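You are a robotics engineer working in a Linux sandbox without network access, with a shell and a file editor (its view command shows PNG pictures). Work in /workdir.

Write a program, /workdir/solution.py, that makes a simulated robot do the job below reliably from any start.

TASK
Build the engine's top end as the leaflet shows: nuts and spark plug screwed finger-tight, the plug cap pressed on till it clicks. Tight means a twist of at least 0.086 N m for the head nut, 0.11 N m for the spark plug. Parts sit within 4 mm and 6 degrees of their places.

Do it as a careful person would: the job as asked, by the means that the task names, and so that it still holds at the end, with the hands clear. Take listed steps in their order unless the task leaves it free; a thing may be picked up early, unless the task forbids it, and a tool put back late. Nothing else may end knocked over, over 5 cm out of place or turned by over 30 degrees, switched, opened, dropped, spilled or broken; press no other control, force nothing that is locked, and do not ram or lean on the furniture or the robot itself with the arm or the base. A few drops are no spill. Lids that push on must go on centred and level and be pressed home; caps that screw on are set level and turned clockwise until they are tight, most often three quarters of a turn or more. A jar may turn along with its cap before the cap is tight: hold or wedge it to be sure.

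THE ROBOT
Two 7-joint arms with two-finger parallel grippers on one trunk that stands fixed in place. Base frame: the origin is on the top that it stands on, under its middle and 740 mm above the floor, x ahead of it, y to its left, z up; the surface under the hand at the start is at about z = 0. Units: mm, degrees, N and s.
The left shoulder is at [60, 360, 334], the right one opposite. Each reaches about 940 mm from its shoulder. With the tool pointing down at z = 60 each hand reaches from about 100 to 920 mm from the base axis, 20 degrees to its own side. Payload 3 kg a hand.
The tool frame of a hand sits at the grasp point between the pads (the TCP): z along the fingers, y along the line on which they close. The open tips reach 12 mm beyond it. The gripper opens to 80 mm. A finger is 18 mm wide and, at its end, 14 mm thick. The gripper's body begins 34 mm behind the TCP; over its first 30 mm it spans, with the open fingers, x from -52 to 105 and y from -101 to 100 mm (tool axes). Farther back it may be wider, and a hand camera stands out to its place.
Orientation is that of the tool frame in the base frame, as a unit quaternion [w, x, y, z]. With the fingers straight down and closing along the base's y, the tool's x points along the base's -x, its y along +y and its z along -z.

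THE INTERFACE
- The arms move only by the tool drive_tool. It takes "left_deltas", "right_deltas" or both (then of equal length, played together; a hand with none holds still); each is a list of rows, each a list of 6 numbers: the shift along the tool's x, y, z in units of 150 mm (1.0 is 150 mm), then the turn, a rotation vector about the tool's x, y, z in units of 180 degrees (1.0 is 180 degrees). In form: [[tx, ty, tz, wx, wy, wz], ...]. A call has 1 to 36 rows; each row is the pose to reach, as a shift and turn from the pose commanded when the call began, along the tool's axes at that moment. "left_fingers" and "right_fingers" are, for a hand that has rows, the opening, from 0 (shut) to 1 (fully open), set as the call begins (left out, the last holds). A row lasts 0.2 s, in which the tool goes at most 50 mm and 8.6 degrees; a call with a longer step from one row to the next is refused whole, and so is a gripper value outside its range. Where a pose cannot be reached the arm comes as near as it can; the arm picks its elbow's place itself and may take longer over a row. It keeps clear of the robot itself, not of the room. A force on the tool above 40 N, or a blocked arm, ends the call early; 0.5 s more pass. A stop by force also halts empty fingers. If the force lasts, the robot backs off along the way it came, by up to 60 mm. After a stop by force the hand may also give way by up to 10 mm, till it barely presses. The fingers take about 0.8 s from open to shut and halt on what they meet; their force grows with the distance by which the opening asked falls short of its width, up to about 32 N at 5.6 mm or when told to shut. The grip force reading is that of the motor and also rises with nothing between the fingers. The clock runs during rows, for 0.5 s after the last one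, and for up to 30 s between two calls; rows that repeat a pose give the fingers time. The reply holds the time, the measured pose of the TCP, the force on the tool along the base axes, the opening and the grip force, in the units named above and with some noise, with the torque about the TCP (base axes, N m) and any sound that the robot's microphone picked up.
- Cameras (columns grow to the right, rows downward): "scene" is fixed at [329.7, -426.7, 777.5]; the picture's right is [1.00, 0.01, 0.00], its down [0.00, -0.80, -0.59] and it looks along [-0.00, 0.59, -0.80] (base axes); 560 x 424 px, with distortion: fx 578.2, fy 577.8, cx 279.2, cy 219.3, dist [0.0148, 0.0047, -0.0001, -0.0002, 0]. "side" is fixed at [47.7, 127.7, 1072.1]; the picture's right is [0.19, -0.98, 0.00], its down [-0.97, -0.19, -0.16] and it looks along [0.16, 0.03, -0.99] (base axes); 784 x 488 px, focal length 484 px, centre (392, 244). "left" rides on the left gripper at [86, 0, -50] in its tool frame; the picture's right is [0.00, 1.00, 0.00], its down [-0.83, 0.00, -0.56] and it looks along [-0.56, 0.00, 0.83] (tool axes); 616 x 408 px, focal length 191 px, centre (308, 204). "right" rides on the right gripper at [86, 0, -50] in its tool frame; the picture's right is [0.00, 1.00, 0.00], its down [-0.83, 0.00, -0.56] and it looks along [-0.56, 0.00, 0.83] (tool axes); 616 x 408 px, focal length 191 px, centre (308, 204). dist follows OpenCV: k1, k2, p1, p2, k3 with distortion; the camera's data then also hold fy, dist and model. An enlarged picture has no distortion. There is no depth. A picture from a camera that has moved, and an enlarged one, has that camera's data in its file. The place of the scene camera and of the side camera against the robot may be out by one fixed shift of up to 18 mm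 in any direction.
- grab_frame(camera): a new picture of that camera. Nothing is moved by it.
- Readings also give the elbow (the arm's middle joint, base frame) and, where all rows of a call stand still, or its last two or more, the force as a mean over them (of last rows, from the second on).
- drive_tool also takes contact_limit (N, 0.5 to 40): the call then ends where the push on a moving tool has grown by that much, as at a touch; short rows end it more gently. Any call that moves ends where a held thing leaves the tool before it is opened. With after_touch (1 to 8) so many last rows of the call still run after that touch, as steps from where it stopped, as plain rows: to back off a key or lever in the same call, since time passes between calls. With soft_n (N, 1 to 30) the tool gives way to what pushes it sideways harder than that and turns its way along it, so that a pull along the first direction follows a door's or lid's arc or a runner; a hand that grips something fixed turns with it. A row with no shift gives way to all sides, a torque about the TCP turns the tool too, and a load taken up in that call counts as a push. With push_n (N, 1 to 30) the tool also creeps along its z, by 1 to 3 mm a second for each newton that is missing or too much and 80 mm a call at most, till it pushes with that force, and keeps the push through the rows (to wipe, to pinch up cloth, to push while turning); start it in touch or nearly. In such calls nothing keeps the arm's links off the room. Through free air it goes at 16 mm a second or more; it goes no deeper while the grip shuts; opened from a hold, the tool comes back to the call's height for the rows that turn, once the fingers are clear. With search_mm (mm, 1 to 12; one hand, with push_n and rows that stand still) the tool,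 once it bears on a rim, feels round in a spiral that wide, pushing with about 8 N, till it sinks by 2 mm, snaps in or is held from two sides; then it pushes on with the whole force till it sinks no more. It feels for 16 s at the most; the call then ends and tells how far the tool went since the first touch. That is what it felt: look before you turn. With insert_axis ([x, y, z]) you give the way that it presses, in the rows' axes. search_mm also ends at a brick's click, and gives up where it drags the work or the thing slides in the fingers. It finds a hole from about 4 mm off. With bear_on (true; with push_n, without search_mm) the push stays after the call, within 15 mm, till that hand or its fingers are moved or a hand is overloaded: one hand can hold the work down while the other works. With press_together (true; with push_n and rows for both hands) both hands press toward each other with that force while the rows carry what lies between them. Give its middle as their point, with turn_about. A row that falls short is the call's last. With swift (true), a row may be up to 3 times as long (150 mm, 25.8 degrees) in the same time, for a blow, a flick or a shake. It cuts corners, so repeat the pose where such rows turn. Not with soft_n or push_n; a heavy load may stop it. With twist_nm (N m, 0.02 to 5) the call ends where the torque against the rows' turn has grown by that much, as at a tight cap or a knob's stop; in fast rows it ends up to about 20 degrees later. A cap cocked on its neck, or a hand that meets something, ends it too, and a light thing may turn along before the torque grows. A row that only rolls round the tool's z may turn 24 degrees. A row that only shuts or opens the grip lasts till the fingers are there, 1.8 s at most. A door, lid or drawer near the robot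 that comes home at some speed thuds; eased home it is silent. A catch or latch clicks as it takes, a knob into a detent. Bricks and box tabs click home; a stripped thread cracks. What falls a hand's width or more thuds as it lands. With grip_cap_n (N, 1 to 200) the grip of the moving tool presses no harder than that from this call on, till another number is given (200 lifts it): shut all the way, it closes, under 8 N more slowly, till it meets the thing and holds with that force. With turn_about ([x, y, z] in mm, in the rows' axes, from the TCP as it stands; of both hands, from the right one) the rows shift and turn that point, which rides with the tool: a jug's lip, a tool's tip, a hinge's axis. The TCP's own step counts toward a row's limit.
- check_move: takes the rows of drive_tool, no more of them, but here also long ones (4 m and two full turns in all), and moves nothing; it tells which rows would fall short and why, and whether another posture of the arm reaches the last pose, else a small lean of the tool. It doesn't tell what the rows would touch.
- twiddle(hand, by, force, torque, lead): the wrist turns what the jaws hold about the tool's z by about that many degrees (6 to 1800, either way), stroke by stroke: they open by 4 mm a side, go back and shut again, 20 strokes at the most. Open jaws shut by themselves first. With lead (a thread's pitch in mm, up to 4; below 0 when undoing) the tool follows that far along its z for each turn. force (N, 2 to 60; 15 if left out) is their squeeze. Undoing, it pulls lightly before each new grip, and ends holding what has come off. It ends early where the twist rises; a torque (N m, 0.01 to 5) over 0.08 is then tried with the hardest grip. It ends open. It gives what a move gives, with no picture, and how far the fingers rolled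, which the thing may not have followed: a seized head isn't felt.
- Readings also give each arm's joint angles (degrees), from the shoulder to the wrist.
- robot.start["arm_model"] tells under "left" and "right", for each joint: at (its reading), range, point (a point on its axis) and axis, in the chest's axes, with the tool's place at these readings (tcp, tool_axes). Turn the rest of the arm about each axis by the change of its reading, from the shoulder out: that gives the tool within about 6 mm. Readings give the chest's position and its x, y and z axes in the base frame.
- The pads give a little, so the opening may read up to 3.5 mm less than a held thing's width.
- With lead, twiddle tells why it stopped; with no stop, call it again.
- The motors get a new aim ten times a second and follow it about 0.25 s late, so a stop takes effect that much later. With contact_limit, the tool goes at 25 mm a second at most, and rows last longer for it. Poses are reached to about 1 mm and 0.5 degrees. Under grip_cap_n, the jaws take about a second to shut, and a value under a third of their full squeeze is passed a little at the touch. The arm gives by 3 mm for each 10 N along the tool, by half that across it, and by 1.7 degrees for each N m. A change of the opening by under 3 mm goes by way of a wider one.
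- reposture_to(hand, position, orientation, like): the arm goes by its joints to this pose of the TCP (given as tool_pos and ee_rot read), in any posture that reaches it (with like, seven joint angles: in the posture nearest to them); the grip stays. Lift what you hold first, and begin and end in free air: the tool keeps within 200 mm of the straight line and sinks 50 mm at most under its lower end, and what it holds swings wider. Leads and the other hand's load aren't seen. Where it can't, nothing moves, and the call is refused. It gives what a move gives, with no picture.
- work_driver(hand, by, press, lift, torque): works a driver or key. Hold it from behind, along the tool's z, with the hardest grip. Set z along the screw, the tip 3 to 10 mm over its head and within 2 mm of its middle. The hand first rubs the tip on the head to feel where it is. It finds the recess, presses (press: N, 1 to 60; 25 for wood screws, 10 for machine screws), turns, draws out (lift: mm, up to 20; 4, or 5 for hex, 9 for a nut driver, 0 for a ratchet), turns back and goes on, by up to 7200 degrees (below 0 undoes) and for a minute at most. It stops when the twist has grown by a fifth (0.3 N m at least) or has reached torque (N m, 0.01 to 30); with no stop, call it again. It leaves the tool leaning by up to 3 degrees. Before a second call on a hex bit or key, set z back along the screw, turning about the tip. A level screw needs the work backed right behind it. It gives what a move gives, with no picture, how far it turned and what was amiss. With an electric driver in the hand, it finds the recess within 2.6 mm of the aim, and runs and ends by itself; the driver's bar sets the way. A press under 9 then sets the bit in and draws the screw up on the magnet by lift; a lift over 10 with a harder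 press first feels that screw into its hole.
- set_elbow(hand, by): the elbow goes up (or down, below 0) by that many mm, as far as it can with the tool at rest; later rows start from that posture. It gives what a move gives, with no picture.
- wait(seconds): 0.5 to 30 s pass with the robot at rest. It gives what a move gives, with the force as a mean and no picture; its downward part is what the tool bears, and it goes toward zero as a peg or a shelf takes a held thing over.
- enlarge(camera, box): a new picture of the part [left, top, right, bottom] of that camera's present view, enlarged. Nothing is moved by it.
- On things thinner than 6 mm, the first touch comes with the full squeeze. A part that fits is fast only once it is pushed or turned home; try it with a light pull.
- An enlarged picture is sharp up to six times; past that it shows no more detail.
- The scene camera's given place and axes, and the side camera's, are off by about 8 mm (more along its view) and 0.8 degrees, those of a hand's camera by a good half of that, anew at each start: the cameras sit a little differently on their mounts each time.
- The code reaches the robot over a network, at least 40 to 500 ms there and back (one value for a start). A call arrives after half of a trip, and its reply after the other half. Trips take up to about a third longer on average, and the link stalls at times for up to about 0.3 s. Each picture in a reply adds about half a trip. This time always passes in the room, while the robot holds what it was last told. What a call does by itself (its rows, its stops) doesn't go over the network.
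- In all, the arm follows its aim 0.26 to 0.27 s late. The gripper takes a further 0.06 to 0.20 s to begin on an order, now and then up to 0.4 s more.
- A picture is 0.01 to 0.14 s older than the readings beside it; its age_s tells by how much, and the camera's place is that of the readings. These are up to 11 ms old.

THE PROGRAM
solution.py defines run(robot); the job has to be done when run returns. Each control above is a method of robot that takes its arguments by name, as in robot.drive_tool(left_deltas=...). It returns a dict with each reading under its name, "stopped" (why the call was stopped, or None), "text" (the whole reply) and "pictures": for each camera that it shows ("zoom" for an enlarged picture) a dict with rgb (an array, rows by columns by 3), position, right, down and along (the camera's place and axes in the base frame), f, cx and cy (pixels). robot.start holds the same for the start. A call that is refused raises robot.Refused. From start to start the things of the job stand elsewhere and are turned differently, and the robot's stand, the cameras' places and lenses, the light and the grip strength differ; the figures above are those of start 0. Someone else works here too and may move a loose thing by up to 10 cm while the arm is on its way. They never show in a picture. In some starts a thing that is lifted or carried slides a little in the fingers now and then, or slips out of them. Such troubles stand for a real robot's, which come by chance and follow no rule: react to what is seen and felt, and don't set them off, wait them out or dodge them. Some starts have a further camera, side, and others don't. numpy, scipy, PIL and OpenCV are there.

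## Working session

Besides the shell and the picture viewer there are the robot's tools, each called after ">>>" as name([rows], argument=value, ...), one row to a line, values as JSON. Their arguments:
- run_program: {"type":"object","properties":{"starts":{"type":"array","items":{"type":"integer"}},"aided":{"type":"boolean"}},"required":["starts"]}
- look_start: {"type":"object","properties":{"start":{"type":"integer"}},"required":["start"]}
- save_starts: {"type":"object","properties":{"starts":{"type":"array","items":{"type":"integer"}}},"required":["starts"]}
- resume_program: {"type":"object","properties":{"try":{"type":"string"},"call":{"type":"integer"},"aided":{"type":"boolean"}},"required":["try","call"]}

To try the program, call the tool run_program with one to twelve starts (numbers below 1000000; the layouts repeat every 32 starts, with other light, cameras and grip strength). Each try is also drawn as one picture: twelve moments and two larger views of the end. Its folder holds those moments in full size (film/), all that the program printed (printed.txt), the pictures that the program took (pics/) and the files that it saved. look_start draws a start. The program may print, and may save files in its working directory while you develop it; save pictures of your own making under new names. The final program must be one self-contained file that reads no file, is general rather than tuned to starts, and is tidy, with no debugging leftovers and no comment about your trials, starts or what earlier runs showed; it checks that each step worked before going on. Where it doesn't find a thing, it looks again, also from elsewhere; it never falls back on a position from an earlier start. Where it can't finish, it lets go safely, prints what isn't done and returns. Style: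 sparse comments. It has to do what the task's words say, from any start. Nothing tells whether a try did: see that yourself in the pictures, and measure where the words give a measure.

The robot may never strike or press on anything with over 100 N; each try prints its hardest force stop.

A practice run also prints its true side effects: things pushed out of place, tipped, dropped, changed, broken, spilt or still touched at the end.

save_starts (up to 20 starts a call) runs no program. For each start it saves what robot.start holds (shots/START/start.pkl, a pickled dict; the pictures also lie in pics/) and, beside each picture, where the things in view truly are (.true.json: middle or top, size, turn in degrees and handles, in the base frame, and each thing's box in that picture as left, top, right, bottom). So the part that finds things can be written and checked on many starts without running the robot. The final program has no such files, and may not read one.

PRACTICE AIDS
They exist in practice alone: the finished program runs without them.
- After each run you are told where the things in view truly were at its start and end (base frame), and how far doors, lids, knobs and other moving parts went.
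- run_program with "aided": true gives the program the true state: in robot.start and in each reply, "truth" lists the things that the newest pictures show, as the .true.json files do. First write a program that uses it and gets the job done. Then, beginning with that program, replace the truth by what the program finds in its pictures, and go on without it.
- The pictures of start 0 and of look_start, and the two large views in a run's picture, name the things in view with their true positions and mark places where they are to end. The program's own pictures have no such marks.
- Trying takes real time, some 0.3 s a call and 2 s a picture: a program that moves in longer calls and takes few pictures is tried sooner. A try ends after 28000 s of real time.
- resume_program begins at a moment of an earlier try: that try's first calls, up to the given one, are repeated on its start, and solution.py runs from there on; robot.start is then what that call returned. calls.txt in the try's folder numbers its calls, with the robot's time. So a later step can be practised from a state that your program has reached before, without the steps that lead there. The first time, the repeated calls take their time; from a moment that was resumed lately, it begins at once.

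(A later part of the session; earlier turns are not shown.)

```bash
cd /workdir && cat src/90_job*
```

```text
class Seat:
    """Where a part goes on the engine, with the heights of its foot as it enters, as the hand stops, and at rest."""

    def __init__(self, name, place, yaws, entry, stop, rest, push=4.0, pitch=0.0, torque=0.0):
        self.kind, self.place, self.yaws = KINDS[name], place, yaws
        self.entry, self.stop, self.rest = entry, stop, rest
        self.push, self.pitch, self.torque = push, pitch, torque
        self.clicks, self.hangs = name == "plug cap", name == "base gasket"
        self.slides = stop > rest and not pitch and not self.clicks
        self.slack = min(5.0, 0.38 * (entry - stop))

    def pose(self, height, yaw=None):
        return upright((*self.place, height), self.yaws[0] if yaw is None else yaw)


LEAFLET_STEPS = [
    Seat("reed valve", (0, POCKET_Y), (90, 270), POCKET_TOP, 54, 54),
    *[Seat("dowel", stud, ANY, STUD_TOP, 159, 93, 3.5) for stud in STUDS[::2]],
    Seat("base gasket", (0, 0), SQUARE, STUD_TOP, 166, DECK, 2.5),
    Seat("barrel", (0, 0), (-90,), STUD_TOP, 101.5, 101.5, 6),
    Seat("head gasket", (0, 0), SQUARE, STUD_TOP, 172, 167.5, 2.5),
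    Seat("head", (0, 0), (90, 270), STUD_TOP, 169, 169, 5),
    *[Seat("nut", stud, ANY, STUD_TOP, 199, 193, pitch=1.0, torque=0.11) for stud in STUDS],
    Seat("spark plug", (0, 0), ANY, 193, 186.6, 180.6, pitch=1.25, torque=0.14),
    Seat("plug cap", (0, 0), ANY, 253, 216.6, 215.6)]


class Job:
    def __init__(self, robot):
        self.cell = Cell(robot)
        self.finder, self.planner = Finder(self.cell), Planner(self.cell)
        self.hands = Hands(self.cell, self.finder, self.planner)
        self.built = []

    @property
    def turner(self):
        """The arm that turns the threads: the one farther off, whose elbow has room for the strokes."""
        return max(self.cell.ready, key=lambda arm: norm(arm.shoulder - self.cell.engine.p))

    def own(self, arm, pose):
        """A pose on the engine as this arm measured it."""
        return arm.engine @ self.cell.engine.inv @ pose

    def shut_in(self, thing):
        """Whether the engine will have grown over a loose part by the time that it is needed."""
        cell, steps = self.cell, LEAFLET_STEPS[len(self.built):]
        before = steps[:max(k for k, seat in enumerate(steps) if seat.kind is thing.kind)]
        if not before or norm((thing.middle - cell.engine.p)[:2]) > 260:
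            return False
        with cell.supposing([thing], [s.within(cell.engine @ seat.pose(seat.rest)) for seat in before for s in seat.kind.solids]):
            return not self.planner.liftable(thing, 40)

    def think_ahead(self, seat):
        """Before a bulky part goes on, moves away the loose parts that it would shut in."""
        stuck = []
        for _ in range(10 if seat.kind.name in ("reed valve", "barrel") else 0):
            thing = next((t for t in self.cell.things if t not in stuck and self.shut_in(t)), None)
            if thing is None:
                break
            if not self.hands.relocate(thing):
                stuck.append(thing)

    def fetch(self, seat):
        """Gets a part for a seat into a hand, by way of a better place if need be: (arm, goal)."""
        cell, kind = self.cell, seat.kind
        goals = [(0, [cell.engine @ seat.pose(z, yaw) for z in (seat.entry + 8, seat.stop)]) for yaw in seat.yaws]
        ways = [(0, [self.turner]), (100, None)] if seat.pitch else [(45, None), (100, None)]
        for _ in range(12):
            if not any(thing.kind is kind for thing in cell.things):
                self.finder.search(kind)
            things = [thing for thing in cell.things if thing.kind is kind]
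            if not things:
                raise Failed(f"the {kind.name} was not found")
            for (lean, arms), thing in itertools.product(ways, things):
                choice = self.planner.choose(thing, goals, lean, arms)
                if choice:
                    arm, grip, goal = choice
                    if self.hands.take(arm, thing, grip):
                        return arm, goal
                    break
            else:
                if not any(self.hands.relocate(thing) for thing in things):
                    self.planner.barred.clear()
                    self.finder.missed += things
                    cell.things = [thing for thing in cell.things if thing not in things]
                    cell.lost += [(kind, thing.middle) for thing in things]
                    raise Failed(f"no hand gets at the {kind.name}")
        raise Failed(f"the {kind.name} could not be picked up")

    def host(self, arm, seat):
        """The shape that shows best where a seat is, its pose as this arm takes it, and its name."""
        name = {"spark plug": "head", "plug cap": "spark plug", "nut": "head"}.get(seat.kind.name)
        for thing in self.built:
            if thing.kind.name == name:
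                return thing.kind.shape, self.own(arm, thing.pose), name
        return ENGINE, arm.engine, "engine"

    def line_up(self, arm, seat, goal):
        """Sets the held part just over its seat, by one view that shows both."""
        view = self.hands.measure(arm)
        shape, pose, name = self.host(arm, seat)
        view = self.cell.screened(view, (name,)).behind([s.within(arm.carried) for s in seat.kind.solids])
        shift, fit = register(view, shape, pose, doubt=0.5)
        log("host", shift, fit, pose.p - arm.engine.p)
        note(view, {"engine": "ENGINE"}.get(name, name), pose + shift)
        sight = goal.p - view.pose.p
        goal += shift - sight * shift[2] / sight[2]
        if name != "engine" and not any(seat.place):
            goal += (pose.p - arm.engine.p) * LEVEL
        arm.move((goal - 3 * Z) @ arm.held.inv)

    def bring(self, seat):
        """Fetches a part and feeds it into its seat; gives the arm that holds it."""
        self.think_ahead(seat)
        arm, goal = self.fetch(seat)
        goal = [self.own(arm, pose) for pose in goal]
        self.cell.go(arm, [pose @ arm.held.inv for pose in goal])
        arm.weigh()
        for firm in (1, 1, 1.5, 2):
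            if arm.carried.p[2] > arm.engine.p[2] + seat.entry - 7:
                arm.shift(Z * (goal[0].p[2] - arm.carried.p[2]), 5)
                self.line_up(arm, seat, goal[0])
            else:
                arm.shift(5 * Z, 2)
                self.hands.measure(arm)
                arm.move(nudged(arm.aim, wrap(goal[0].yaw - arm.carried.yaw) * vec(0, 0, 0, 0, 0, 1), arm.carried.p))
            if self.hands.feed(arm, seat, seat.stop, firm * seat.push) or seat.pitch and self.hands.resists(arm):
                return arm
        raise Failed(f"the {seat.kind.name} does not go in")

    def regrip(self, seat, thing):
        """Takes hold of a part that is on its seat but not home, and feeds it farther; gives the arm."""
        hands, height = self.hands, self.cell.engine.local(thing.pose.p)[2]
        stop = min(seat.stop, height - 5.5) if seat.slides else seat.stop
        goals = [(0, [thing.pose + 3 * Z, thing.pose + min(0, stop - height) * Z])]
        choice = seat.pitch and self.planner.choose(thing, goals, 0, [self.turner])
        choice = choice or self.planner.choose(thing, goals, 0 if seat.pitch else 80)
        if not choice:
            raise Failed(f"no hand gets at the {seat.kind.name} on its seat")
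        arm, grip, _ = choice
        log("regrip", seat.kind.name, arm.side, grip.pose.p, height)
        thing = Thing(thing.kind, self.own(arm, thing.pose))
        if not (hands.hover(arm, thing.pose @ grip.pose, grip.opening) and hands.descend(arm, thing.pose @ grip.pose)):
            raise Failed(f"the hand did not get to the {seat.kind.name} on its seat")
        arm.weigh()
        hands.seize(arm, thing, grip)
        if height > stop + 1.5 and not hands.feed(arm, seat, stop, 1.5 * seat.push):
            raise Failed(f"the {seat.kind.name} goes no farther")
        return arm

    def smooth_down(self, seat, thing):
        """Presses a gasket that hangs on the dowels down over them, wiping it to and fro; gives the arm."""
        hands, flat = self.hands, Thing(seat.kind, self.cell.engine @ seat.pose(seat.rest))
        choice = self.planner.pressing(flat)
        if not choice:
            self.planner.barred.clear()
            raise Failed(f"no hand gets at the {seat.kind.name} on its seat")
        arm, tool = choice
        self.planner.barred.append(choice)
        log("smooth", arm.side, tool.R[:, 2], thing.pose.p[2])
        held, tool = tool.inv @ flat.pose, self.own(arm, tool)
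        if not (hands.hover(arm, tool, 70) and hands.descend(arm, tool + Z * max(12, thing.pose.p[2] - seat.rest + 4))):
            raise Failed(f"the hand did not get to the {seat.kind.name} on its seat")
        arm.grip(56.5)
        arm.weigh()
        arm.thing, arm.held, arm.width = flat, held, 0.0
        hands.feed(arm, seat, seat.rest + 1 - seat.slack, 5)
        arm.shift(3 * Z)
        return arm

    def screw(self, arm, seat):
        """Turns the held part down till it is tight; False if this hand is not placed for that."""
        if (arm.pose @ Pose(R=DOWN)).tilt > 5 or norm(arm.held.p[:2]) > 4:
            return False
        foot, arm.thing = arm.held.p, None
        for _ in range(7):
            following = arm.engine.local(arm.pose.at(foot))[2] > seat.rest - 1
            reply = self.cell.call("twiddle", hand=arm.side, by=1500, lead=seat.pitch if following else 0.1, torque=seat.torque, force=15)
            arm.aim, why = arm.pose, reply["stopped"] or ""
            log("twiddle", reply["fingers rolled"], why, arm.engine.local(arm.pose.at(foot)), arm.force, arm.q, arm.link_gap(arm.q[None]))
            if "twist" in why:
                return True
            if why:
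                break
        arm.grip(arm.width + 9)
        return False

    def press(self, arm):
        """Presses the held cap on till it clicks, or is found to be fast already."""
        for _ in range(14):
            reply = arm.shift(-1.5 * Z, hold=1)
            log("press", arm.force, arm.engine.local(arm.carried.p), reply.get("heard"))
            if reply.get("heard"):
                return True
            if arm.force[2] > 28:
                break
        return self.hands.resists(arm)

    def withdraw(self, arm, seat):
        if arm.thing:
            self.hands.let_go(arm)
        arm.shift(Z * max(10, max(STUD_TOP, seat.stop + seat.kind.top) + 32 - arm.pose.p[2]))

    def inspect(self, seat):
        """The part as it sits on its seat, or None if it does not show there from any of three sides."""
        cell, kind, rims = self.cell, seat.kind, []
        sides = [cell.engine.yaw + a for a in (-25, 25) if seat.hangs]  # from there the piston hides the dowels
        top = cell.engine.at((*seat.place, seat.rest + kind.top))
        heights = np.arange(seat.rest - 1, min(seat.entry + 2, seat.rest + (40 if seat.slides else 70)))
        for _ in range(3 if seat.slides else 2):
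            arm, whole = cell.close_view(top, kind.size + 80, 45, sides, ("engine",) * int(kind.size > 60))
            if arm is None:
                break
            shape, pose, name = self.host(arm, seat)
            frame = arm.engine + register(cell.screened(whole, (name,)), shape, pose, doubt=0.5)[0]
            view = cell.screened(whole, ("engine",)).behind([s.grown(-0.3).within(arm.engine) for s in CASE[1:4]])
            poses = [frame @ seat.pose(h) for h in heights]
            if kind.name == "dowel":
                rims.append(rim_scores(view, poses))
                scores = np.maximum(rims[-1], sum(rims) / np.sqrt(len(rims)))
            elif seat.hangs:
                scores = sheet_scores(view.behind([s.within(arm.engine) for s in CASE[7:11]]), poses)
            elif seat.slides:
                scores = np.array([2.0 * tinted(GASKET_FACE, 0.15, 1, 6)(view, pose, kind.shape) for pose in poses])
            else:
                poses, scores = edge_scores(kind, view, poses)
            pose = poses[scores.argmax()]
            log("inspect", kind.name, frame.p - arm.engine.p, frame.local(pose.p) - seat.pose(seat.rest).p, scores.max(), scores[:12])
            note(view, kind.name, pose)
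            if scores.max() > 1:
                high = frame.local(pose.p)[2] - seat.rest
                if high < (1.5 if seat.pitch else 3.5):
                    pose -= high * Z
                if not seat.slides and kind.period:
                    start = pose
                    pose = nudged(start, adjust(kind.shape, [view], lambda x, _: nudged(start, x), (1, 1, 0.02, 0.02, 0.02, 3), (1, 0.5, 0.25)))
                    log("  sits", frame.local(pose.p) - seat.pose(seat.rest).p, wrap(pose.yaw - frame.yaw, 90))
                return Thing(kind, cell.engine @ frame.inv @ pose)
        return None

    def free_hand(self, arm, seat):
        """Leaves a held part on its seat if it has entered it, else puts it down on the bench."""
        cell = self.cell
        cell.call("wait", seconds=1)
        foot = arm.engine.local(arm.carried.p)
        if arm.opening < 0.5 * arm.width:
            cell.lost.append((arm.thing.kind, arm.carried.p))
            arm.thing = None
            arm.grip(arm.width + 6)
        elif arm.thing.kind is seat.kind and norm(foot[:2] - seat.place) < 4 and seat.rest - 5 < foot[2] < seat.entry - 3:
            self.withdraw(arm, seat)
        else:
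            cell.rise(arm)
            choice = self.planner.placing(arm, arm.thing, Grip(arm.held.inv, arm.width, 80), self.planner.clearings(arm.thing), {})
            self.hands.set_down(arm, choice[1] if choice else [arm.thing.pose + Z * h for h in (40, 0)])

    def recover(self, seat):
        for arm, _ in itertools.product(self.cell.arms, range(3)):
            if arm.thing:
                with contextlib.suppress(Failed):
                    self.free_hand(arm, seat)
        if any(arm.thing for arm in self.cell.arms):
            raise Failed("a part could not be put down")

    def attempt(self, seat, thing):
        """Brings a part to its seat, or on from where it sticks there; True if all felt right to the end."""
        try:
            arm = (self.smooth_down if seat.hangs else self.regrip)(seat, thing) if thing else self.bring(seat)
            if seat.pitch:
                fast = bool(thing or arm is self.turner) and self.screw(arm, seat)
            else:
                fast = not seat.clicks or self.press(arm)
            self.withdraw(arm, seat)
            return fast
        except Failed as trouble:
            log("TROUBLE", trouble)
            self.recover(seat)
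            return False

    def mount(self, seat):
        """Does one step of the leaflet, going on from wherever a mishap leaves the part."""
        cell, finder, kind = self.cell, self.finder, seat.kind
        seated = Thing(kind, cell.engine @ seat.pose(seat.rest))
        thing, retries, unseen = None, 0, 0
        for count in range(9):
            retries += bool(thing)
            fast = self.attempt(seat, thing)
            lost, cell.lost = cell.lost, []
            if count % 3 == 2:
                finder.missed.clear()
            thing = self.inspect(seat) if finder.missing(kind) > 0 else None
            if thing and thing.pose.p[2] < seated.pose.p[2] + 1 and (fast or not (seat.pitch or seat.clicks)):
                return thing
            if thing and seat.slides and (retries > 3 or kind.name == "head gasket"):
                return seated
            for other, place in lost + [(kind, seated.middle)] * (not any(k is kind for k, _ in lost)):
                if finder.missing(other) > 0 and not (thing and other is kind):
                    finder.search(other, place)
            if fast and not thing and finder.missing(kind) > 0:
                return seated  # felt to go home, and it lies nowhere else
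            unseen += not (thing or any(other.kind is kind for other in cell.things))
            if unseen == 3:
                raise Failed(f"the {kind.name} was not found")
        raise Failed(f"the {kind.name} could not be fitted")

    def build(self):
        cell = self.cell
        for seat in LEAFLET_STEPS[len(self.built):]:
            thing = self.mount(seat)
            self.built.append(thing)
            cell.wanted.remove(seat.kind.name)
            cell.fixed[seat.kind.name] = cell.fixed.get(seat.kind.name, []) + thing.solids()

    def finish(self):
        """Lets go of whatever is held, on what is below it, and lifts the hands clear."""
        for arm in self.cell.arms:
            with contextlib.suppress(Failed):
                if arm.thing:
                    arm.weigh()
                    self.hands.lower(arm, -5, 3)
                    self.hands.let_go(arm)
            arm.thing = None
            with contextlib.suppress(Failed):
                self.cell.rise(arm)
```

```bash
cd /workdir && cat src/55_parts.py src/70_cell.py
```

```text
STUDS = [(-23.0, 23.0), (23.0, -23.0), (-23.0, -23.0), (23.0, 23.0)]
DECK, STUD_TOP, POCKET_TOP, POCKET_Y = 100.0, 201.0, 78.0, -85.0
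FINS = [(4.4, 21.5, 10.5), (4.4, -21.5, 10.5), (13.3, 0, 32), (23, 0, 15.5), (31.3, 0, 32), (38.3, 0, 30.5), (45.7, 0, 25.5)]
SIDEWAYS = Pose((0, 0, 0), turn(Y, 90))

ENGINE = Shape(
    [Body(square(59.8, 90, 0, 0, y=-24.9), 5.8, (1, 0, 0.5)),
     Body(square(27, 33, 6, 5, y=-79), POCKET_TOP, (1, 0.3, 0.3)),
     Body(square(34, 34, 86, 6), DECK, (1, 0, 0)),
     rod(45, -34, 34, (0, 0, 0), frame=Pose((0, 0, 50)) @ SIDEWAYS),
     rod(7.5, -64, 64, (0, 0, 0), frame=Pose((0, 0, 50)) @ SIDEWAYS),
     rod(19.8, DECK, 134, (0, 1, 0))] + [rod(3.4, DECK, STUD_TOP, (2, 1, 0), x, y) for x, y in STUDS],
    [(square(10.5, 15.5, POCKET_TOP, y=POCKET_Y), 2, Z)] + [hole(5.3, DECK, x, y) for x, y in STUDS[::2]], 2.0)
REED = Shape([Body(square(15, 3, 0), square(15, 9.6, 20), (0, 0.5, 0.5)), Body(square(15, 9.6, 20), 25, (0, 0.5, 0)),
              Body(square(23, 18, 25, 7), 30, (1, 0.5, 1)), rod(12.5, 30, 49.5, (1, 1, 0.3))], [hole(8, 50)])
DOWEL = Shape([rod(5, 0, 16)], [hole(4, 16)], 0.6)
GASKET = Shape([Body(square(31.5, 31.5, 0, 5), 1.5, (1, 0, 0.5))],
               [hole(21.3, 1.5)] + [hole(5.3, 1.5, x, y) for x, y in STUDS], 1.5)
BARREL = Shape([Body(square(49, 33, 14, 10), 66, (1, 0.2, 0)), Body(square(33, 33, 0, 5), 14, (0, 0, 0)),
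                rod(14, 33, 57, (1, 0.7, 0), frame=Pose((0, 0, 28), turn(X, 90)))],
               [(square(30.5, 30.5, 66, 5), 1, Z), hole(20, 66)] + [hole(5.2, 66, x, y, 1.5) for x, y in STUDS], 1.5)
HEAD = Shape([Body(square(48.5, 33, 0, 11), 5, (0.3, 0, 0.5)), Body(square(46, 31, 5, 8), 23.5, (0, 0, 0))],
             [hole(11.3, 24), hole(7.3, 24)] + [hole(r, 24, x, y) for x, y in STUDS for r in (4.3, 7.2)]
             + [(square(1, half, 24, x=s * x, y=y), 0.5, Z) for s in (-1, 1) for x, y, half in FINS], 1.0)
NUT = Shape([rod(7.3, 0.5, 1.4, (0.5, 0, 1)), rod(6.3, 1.2, 18, (1.5, 0.4, 0), sides=6)], [hole(4.2, 18, weight=1.5)], 0.7)
PLUG = Shape([rod(6.7, 0, 11.5, (0, 0.7, 0.4)), rod(9.3, 11.5, 22.4, (0, 0.7, 0.5)), rod(10, 22.4, 31.6, (1, 0.4, 0.2), sides=6),
              rod(8.1, 31.6, 33, (0.7, 0, 0)), rod(5.8, 33, 58, (0, 1, 0.5)), cone(5.8, 58, 5.1, 63.6, (0, 1, 0)),
              rod(2.7, 63.6, 72.2, (2, 0.7, 0))])
CAP = Shape([rod(10.4, 0, 9, (0.5, 1, 1)), cone(10.4, 9, 9.2, 12, (0, 1, 0)), rod(9.2, 12, 43.5, (0.5, 1, 0)),
             cone(9.2, 43.5, 6.0, 49, (1, 1, 0))], [hole(3.5, 49, weight=1.5)])
LEANS = {PLUG: [(X, 23), (Y, 23), (X, 90)], DOWEL: [(X, 90)], GASKET: [(X, 17)]}
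GASKET_FACE = ring(25.5, 1.5)
SHEET = Pose((0, 0, 0), turn(X, -28.7))
LEAFLET = Shape([Body(square(210, 0.5, 0), 301, frame=SHEET)], step=5)


class Hold:
    """Where a part may be gripped: about a point, at some turns of the hand, with the tool offset along its own axes."""

    def __init__(self, point, width, yaws=range(0, 360, 10), penalty=0.0, offset=(0, 0, 0), roll=0, most_lean=180):
        self.point, self.width, self.yaws, self.penalty = point, width, yaws, penalty
        self.offset, self.roll, self.most_lean = offset, roll, most_lean

    def tool(self, yaw, lean):
        return Pose(self.point, turn(Z, yaw) @ turn(X, self.roll)) @ hand_pose((0, 0, 0), 0, lean) @ Pose(self.offset)


def fingertips(heights, width, yaws=range(0, 360, 10)):
    """Holds by the very ends of the fingers, for a part in a tight place."""
    return [Hold((0, 0, z), width, yaws, 6 * abs(x) + 3 * abs(z - heights[0]), (x, 0, -8)) for z in heights for x in (0, 5, -5)]


def endwise(length):
    """Holds from end to end, for a part that lies close along something."""
    return [Hold((0, 0, length / 2), length, penalty=20 + 6 * abs(x), offset=(x, 0, -5), roll=roll, most_lean=0)
            for roll in (90, -90) for x in (0, 4, -4)]


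class Kind:
    """A kind of part. Its edges match by about `usual`; it is the same after a turn of `period` (0: any turn)."""

    def __init__(self, name, shape, usual, solids, period, holds, scant_holds=(), looks=lambda view, pose, shape: True):
        self.name, self.shape, self.solids, self.period = name, shape, solids, period
        self.usual, self.looks, self.holds, self.scant_holds = usual, looks, holds, scant_holds
        self.top = max(s.bounds[2, 1] for s in solids)
        self.skin = np.vstack([s.skin(16) for s in solids])
        self.middle = vec(0, 0, self.top / 2)
        self.size = 2 * norm(self.skin - self.middle, axis=1).max()
        self.corners = np.vstack([body.corners for body in shape.bodies])
        self.grain = float(np.clip(self.size / 25, 1.5, 4))

    def laid(self, R):
        """The pose of this orientation with the middle over the origin and the lowest point on it."""
        return Pose(np.r_[-(R @ self.middle)[:2], -(self.corners @ R[2]).min()], R)

    def spun(self, R, period):
        step = np.degrees(4 * self.grain / self.size)
        return [self.laid(turn(Z, a) @ R) for a in np.linspace(0, period, int(period / step) + 1, endpoint=False)]

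    def standing(self):
        return self.spun(np.eye(3), self.period)

    def fallen(self):
        """The poses in which it leans on something or lies on the other faces of its hull."""
        hull = ConvexHull(self.corners)
        downs = [turn(axis, tilt) @ -Z for axis, tilt in [(X, 0), *LEANS.get(self.shape, ())]]
        for face, plane in zip(hull.simplices, hull.equations) if self.shape not in LEANS else ():
            shares = np.linalg.lstsq((self.corners[face] - self.middle).T, plane[:3], rcond=None)[0]
            twins = turn(Z, np.arange(0, 360, self.period if self.period > 60 else 5)) @ plane[:3]
            if shares.min() > -1e-6 and (twins @ np.array(downs).T).max() < 0.98:
                downs.append(plane[:3])
        return [pose for down in downs[1:] for pose in self.spun(aligning(down, -Z), self.period if down[2] > 0.99 else 360)]


def shiny(view, pose, shape):
    """Whether the light varies along a part's edges as it does on bare metal."""
    colours = view.colours(pose.at(shape.seen_from(pose.local(view.pose.p), 150)[0]))
    return len(colours) > 5 and np.ptp(np.percentile(np.sqrt(colours.mean(1)), (10, 95))) > 1.6


def tinted(spots, low, high, least=0):
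    """A test of how much redder than green a part is at some spots, those in glare left out."""
    def test(view, pose, _):
        r, g, _ = view.colours(pose.at(spots)).T
        redness = ((r - g) / (r + g))[np.maximum(r, g) < 248]
        return np.sum((low < redness) & (redness < high)) >= 0.4 * max(len(redness), least)
    return test


def colourless(spots):
    """A test of whether a part is black, grey or white at some spots."""
    def test(view, pose, _):
        colours = view.colours(pose.at(spots))
        return np.sum(colours.min(1) > 0.68 * colours.max(1)) >= 0.6 * len(colours)
    return test


def gasket(name, low, high):
    return Kind(name, GASKET, 0.55, [Solid((-31.5, 31.5), (-31.5, 31.5), (0, 1.5), 5)], 90,
                [Hold(turn(Z, a) @ (x, 0, z), 63, (a, a + 180), penalty) for a in (0, 90)
                 for x, z, penalty in ((0, 9, 0), (0, 11, 10), (2, 11, 10), (-2, 11, 10), (28, 9, 60), (-28, 9, 60),
                                       (0, 13.5, 250), (7, 13.5, 255), (-7, 13.5, 255), (13, 13.5, 260), (-13, 13.5, 260))],
                looks=tinted(GASKET_FACE, low, high))


KINDS = {k.name: k for k in (
    Kind("reed valve", REED, 0.39, [Solid((-23, 23), (-18, 18), (0, 30), 7), post(12.5, 30, 50)], 180, [Hold((0, 0, 47), 25)],
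         fingertips((45, 38), 25), colourless(np.vstack([square(19, 14, 28), ring(8, 42, sides=4)]))),
    Kind("dowel", DOWEL, 0.37, [post(5, 0, 16)], 0, [Hold((0, 0, 16), 10), Hold((0, 0, 15), 10, penalty=70, offset=(0, 0, -6.5))],
         fingertips((13, 9), 10) + endwise(16), shiny),
    gasket("base gasket", -1, -0.08),
    Kind("barrel", BARREL, 0.47, [Solid((-49, 49), (-33, 33), (0, 66), 10), Solid((-14, 14), (-57, -33), (14, 42))], 360,
         [Hold((x, 0, 68), 66, (0, 180), 4 * abs(x)) for x in (0, 12, -12, 24, -24)],
         [Hold((x, 0, z), 33, (90, 270), penalty, (0, 0, back), most_lean=lean) for x in (32.5, -32.5)
          for z, penalty, back, lean in ((59, 0, -1, 30), (63, 60, -2, 40), (70, 200, 0, 60))]),
    gasket("head gasket", 0.01, 1),
    Kind("head", HEAD, 0.42, [Solid((-49, 49), (-33, 33), (0, 24), 10)], 180,
         [Hold((x, 0, z), 66, (0, 180), 2.5 * abs(x) + 5 * (z - 17)) for x in (0, 16, -16, 32, -32) for z in (17, 27)]),
    Kind("nut", NUT, 0.44, [post(7.5, 0, 18)], 60,
         [Hold((0, 0, z), 13, range(a, a + 360, 60), 3 * abs(a) + 8 * (z - 17)) for a in (0, 10, -10, 20, -20) for z in (17, 23)],
         fingertips((15, 10), 14) + endwise(18), shiny),
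    Kind("spark plug", PLUG, 0.34, [post(12, 0, 33), post(6, 33, 73)], 60, [Hold((0, 0, 49), 12), Hold((0, 0, 62), 12, penalty=60)],
         fingertips((57, 40), 12) + fingertips((68,), 7), colourless(np.linspace(26 * Z, 58 * Z, 9))),
    Kind("plug cap", CAP, 0.47, [post(10.5, 0, 49)], 0, [Hold((0, 0, 40), 19), Hold((0, 0, 48), 19, penalty=40)],
         fingertips((40, 20), 19) + endwise(49), tinted(np.linspace(10 * Z, 40 * Z, 9), 0.25, 1)))}
CASE = [Solid((-60, 60), (-115, 65), (0, 6)), Solid((-27, 27), (-112, -40), (0, POCKET_TOP), 5),
        Solid((-34, 34), (-34, 34), (0, DECK), 5), post(20, DECK, 136)]
CASE += [post(r, -h, h).within(Pose((0, 0, 50)) @ SIDEWAYS) for r, h in ((45, 37), (18, 45), (8, 65))]
BOLTS = [post(7, 0, 12, x, y) for x in (-49, 49) for y in (-104, 54)]
CASE += [post(3.5, DECK, STUD_TOP, x, y) for x, y in STUDS] + BOLTS
HOLDER = [Solid((40, 90), (-310, -179), (0, 6)), Solid((40, 90), (-254, -179), (0, 32)), Solid((40, 90), (-310, -285), (0, 32)),
          Solid((40, 54), (-310, -179), (0, 32)), Solid((76, 90), (-310, -179), (0, 32))]
RACK = [Solid((-97, -53), (105, 286), (0, 4)), Solid((-91, -59), (106, 285), (0, 18))]


class Thing:
    def __init__(self, kind, pose):
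        self.kind, self.pose = kind, pose

    @property
    def middle(self):
        return self.pose.at(self.kind.middle)

    def solids(self):
        return [s.within(self.pose) for s in self.kind.solids]


SAFE_Z = 300.0
PICTURE = vec(616, 408)
FOCAL = 190.7


def hand_pose(p, yaw=0.0, lean=0.0):
    """The tool pointing down, with its camera on the side away from `yaw`; `lean` turns the camera to look down."""
    return Pose(p, turn(Z, yaw) @ turn(Y, lean) @ DOWN)


def view_pose(target, azimuth, elevation, distance, lean):
    """The tool's pose that puts its camera at this bearing from a target."""
    eye = target + distance * (turn(Z, azimuth) @ turn(Y, -elevation) @ X)
    R = hand_pose((0, 0, 0), azimuth + 180, lean).R
    return Pose(eye - R @ LENS.p, R)


class Cell:
    """The robot, and what it knows of the bench."""

    def __init__(self, robot):
        self.robot, self.state = robot, dict(robot.start)
        self.arms = [Arm(self, side) for side in ("left", "right")]
        self.arms[0].other, self.arms[1].other = self.arms[::-1]
        self.fixed = {"trunk": TRUNK, "bench": [Solid((-3000, 3000), (-3000, 3000), (-100, 0))]}
        self.things, self.lost = [], []
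        self.engine = None
        self.ready = []
        self.wanted = [name for name in KINDS for _ in range({"dowel": 2, "nut": 4}.get(name, 1))]

    def call(self, control, **arguments):
        try:
            reply = getattr(self.robot, control)(**arguments)
        except self.robot.Refused as refusal:
            raise Failed(f"{control} was refused: {refusal}") from None
        self.state.update(reply)
        return reply

    def solids(self, skip=()):
        return ([s for name, group in self.fixed.items() if name not in skip for s in group]
                + [s for thing in self.things if thing not in skip for s in thing.solids()])

    @contextlib.contextmanager
    def supposing(self, things, solids=()):
        """Lets plans be tried as if just these loose things, and some more solids, were there."""
        real = self.things, self.fixed
        self.things, self.fixed = things, dict(self.fixed, supposed=list(solids))
        try:
            yield
        finally:
            self.things, self.fixed = real

    def furnish(self, engine, doubt=0.0):
        """Sets out the fixed things of the work place round the engine stand."""
        self.engine = engine
        far = 2000
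        self.fixed.update({name: [s.within(engine) for s in group] for name, group in {
            "engine": CASE, "holder": HOLDER, "rack": RACK,
            "walls": [Solid((-far, far), (410 - doubt, far), (0, far)), Solid((405 - doubt, far), (-far, far), (0, far))],
            "next job": [Solid((-130, 130), (-600, -420), (0, 32)), Solid((-130, 400), (-far, -580), (0, 260)),
                         Solid((165, 400), (-far, -450), (0, 265))]}.items()})

    def picture(self, camera, box=None, tiles=1):
        """A camera's picture, or a part of it enlarged and put together from tiles."""
        if box is None:
            return self.call("grab_frame", camera=camera)["pictures"][camera]
        xs, ys = np.linspace(box[:2], box[2:], tiles + 1).T.tolist()
        parts = [[self.call("enlarge", camera=camera, box=[xs[i], ys[j], xs[i + 1], ys[j + 1]])["pictures"]["zoom"]
                  for i in range(tiles)] for j in range(tiles)]
        return dict(parts[0][0], rgb=np.vstack([np.hstack([part["rgb"] for part in row]) for row in parts]))

    def look(self, arm, target=None, size=None, tiles=1):
        """A view from a hand's camera; with a target, enlarged to show `size` mm round it."""
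        box = None
        if target is not None:
            seen = (arm.pose @ LENS @ arm.mount).local(target)
            half = PICTURE / 2 / np.clip(PICTURE[1] * seen[2] ** 2 / (FOCAL * size * norm(seen)), 1.01, 6)
            middle = np.clip(PICTURE / 2 + FOCAL * seen[:2] / seen[2], half, PICTURE - half)
            box = np.r_[middle - half, middle + half]
        robot = [s.within(a.pose) for a in self.arms for s in HAND[:2] + fingers(a.opening)]
        robot += arm.base + arm.links()[:-5] + arm.other.base + arm.other.links() + [s.within(arm.other.pose) for s in HAND[2:]]
        return View(self.picture(arm.side, box, tiles), arm.mount).behind(robot)

    def screened(self, view, skip=()):
        return view.behind(self.solids(("bench", "walls", "unseen", *skip)))

    def in_sight(self, eye, points, extra=(), skip=()):
        bodies = [block(s) for s in self.solids(("bench", "walls", "unseen", *skip)) + list(extra)]
        return 1 - np.any([b.hides(points, eye) for b in bodies], 0).mean()

    def make_way(self, arm, postures):
        """Takes the other arm to rest if it stands near any of these postures."""
        other = arm.other
        mine = np.vstack([arm.chain.balls(postures).reshape(-1, 3)] + [p.at(HAND_HULL[::4]) for p in arm.chain.tool(postures)])
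        radii = np.r_[np.tile(arm.chain.radii, len(postures)), np.zeros(len(postures) * len(HAND_HULL[::4]))]

        def room(q):
            theirs = np.vstack([other.chain.balls(q)[0], other.chain.tool(q)[0].at(HAND_HULL[::4])])
            sizes = np.r_[other.chain.radii, np.full(len(HAND_HULL[::4]), 25)]
            return (norm(mine[:, None] - theirs, axis=-1) - radii[:, None] - sizes).min()

        if room(other.q) > 60:
            return
        rests = np.array([(a, b, 0, c, 0, 180 - c - b, a) for a in range(-100, 101, 20) for b, c in ((-50, 145), (-45, 100), (-50, 50), (-10, 110))])
        rests = rests[other.link_gap(rests) > 20]
        rests = rests[other.hand_gap(other.chain.tool(rests), HAND_HULL) > 30]
        best = max([other.q, *rests], key=lambda q: min(room(q), 100) - 0.08 * norm(q - other.q))
        if norm(best - other.q) > 3:
            self.rise(other)
            other.travel(best)

    def rise(self, arm):
        """Lifts the hand straight up, as far toward a safe height as it is free to go."""
        shell = np.vstack([HAND_HULL, arm.load])
        now = arm.pose
        links, hand = min(8, arm.link_gap(arm.q[None], False)[0] - 2), min(4, arm.hand_gap([now], shell, (), False)[0] - 1)
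        for height in np.arange(SAFE_Z - now.p[2], 10, -45):
            poses = [now + Z * h for h in np.arange(height, 0, -20)]
            path = arm.follow(arm.q, [now, poses[0]])
            if path is not None and arm.link_gap(path[1:], False).min() > links and arm.hand_gap(poses, shell, (), False).min() > hand:
                arm.move(poses[0], 40)
                return

    def plan(self, arm, poses, load=np.zeros((0, 3))):
        """How to come to the first pose from above, so as to go on straight through the others: (cost, posture) or None."""
        shell = np.vstack([HAND_HULL, load])
        first = poses[0]
        for height in [*np.arange(SAFE_Z - first.p[2], 10, -45), 0]:
            above = [first + Z * h for h in np.arange(height, 0, -20)]
            if above and arm.hand_gap(above, shell, with_other=False).min() < 6:
                continue
            found = arm.posture(above[:1] + poses, with_other=False)
            if found:
                return found[1] + 0.1 * (SAFE_Z - first.p[2] - height), found[0]
            if arm.posture(poses, with_other=False) is None:
                return None
        return None

    def go(self, arm, poses):
        """Brings the hand to the first of some poses that it is then to pass."""
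        path = arm.follow(arm.q, [arm.pose] + poses) if norm(arm.pose.p - poses[0].p) < 130 else None
        if path is not None and norm(rotvec(arm.pose.R.T @ poses[0].R)) < 100:
            between = [arm.pose.toward(poses[0], k) for k in np.linspace(0.1, 0.9, 9)]
            shell = np.vstack([HAND_SKIN, finger_skin(arm.opening, 10), arm.load])
            if arm.link_gap(path, False).min() > 14 and arm.hand_gap(between, shell, with_other=False).min() > 6:
                self.make_way(arm, path[::2])
                return arm.reach(poses[0])
        plan = self.plan(arm, poses, arm.load)
        if plan is None:
            raise Failed(f"the {arm.side} arm does not reach {poses[0].p.round()}")
        path = arm.follow(plan[1], arm.chain.tool(plan[1]) + poses)
        self.rise(arm)
        self.make_way(arm, np.vstack([np.linspace(arm.q, plan[1], 6), plan[1] if path is None else path[::2]]))
        arm.travel(plan[1])
        arm.reach(poses[0], 12)

    def go_look(self, arm, target, bearings, skip=()):
        """Goes to the best of some (azimuth, elevation, distance, cost) from which a target is in sight, if there is one."""
        choices = []
        shell = np.vstack([HAND_HULL, finger_skin(arm.opening, 30)])
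        around = target + 9 * np.vstack([np.eye(3), -np.eye(3)[:2]])
        for azimuth, elevation, distance, cost in sorted(bearings, key=lambda b: b[3]):
            if len(choices) > 24:
                break
            for lean in (0, 15, 30):
                pose = view_pose(target, azimuth, elevation, distance, lean)
                off = elevation - 55.8 - lean
                if abs(off + 2) > 34 or arm.hand_gap([pose], shell, with_other=False)[0] < 25:
                    continue
                found = arm.posture([pose], with_other=False, need=20)
                if found:
                    choices.append((found[1] + cost + 0.9 * abs(off - 10), len(choices), pose))
        poses = (pose for _, _, pose in sorted(choices) if self.in_sight((pose @ LENS).p, around, arm.base + arm.other.base, skip) > 0.7)
        for pose in itertools.islice(poses, 3):
            with contextlib.suppress(Failed):
                self.go(arm, [pose])
                return True
        return False

    def close_view(self, target, size, elevation, avoid, skip=()):
        """A close view of a place from a side that is not among those to avoid, and is added to them: (arm, view)."""
        for arm in sorted(self.ready, key=lambda a: norm(a.pose.p - target)):
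            bearings = [(arm.pose.yaw + a, elevation + e, r, abs(a) / 2 + 3 * e + r / 5)
                        for a in range(-180, 180, 20) for e in (0, 10, 20) for r in (200, 260)
                        if all(abs(wrap(arm.pose.yaw + a - other)) > 60 for other in avoid)]
            if self.go_look(arm, target, bearings, skip):
                avoid.append(np.degrees(np.arctan2(*((arm.pose @ LENS).p - target)[1::-1])))
                return arm, self.look(arm, target + 10 * Z, size)
        return None, None
```

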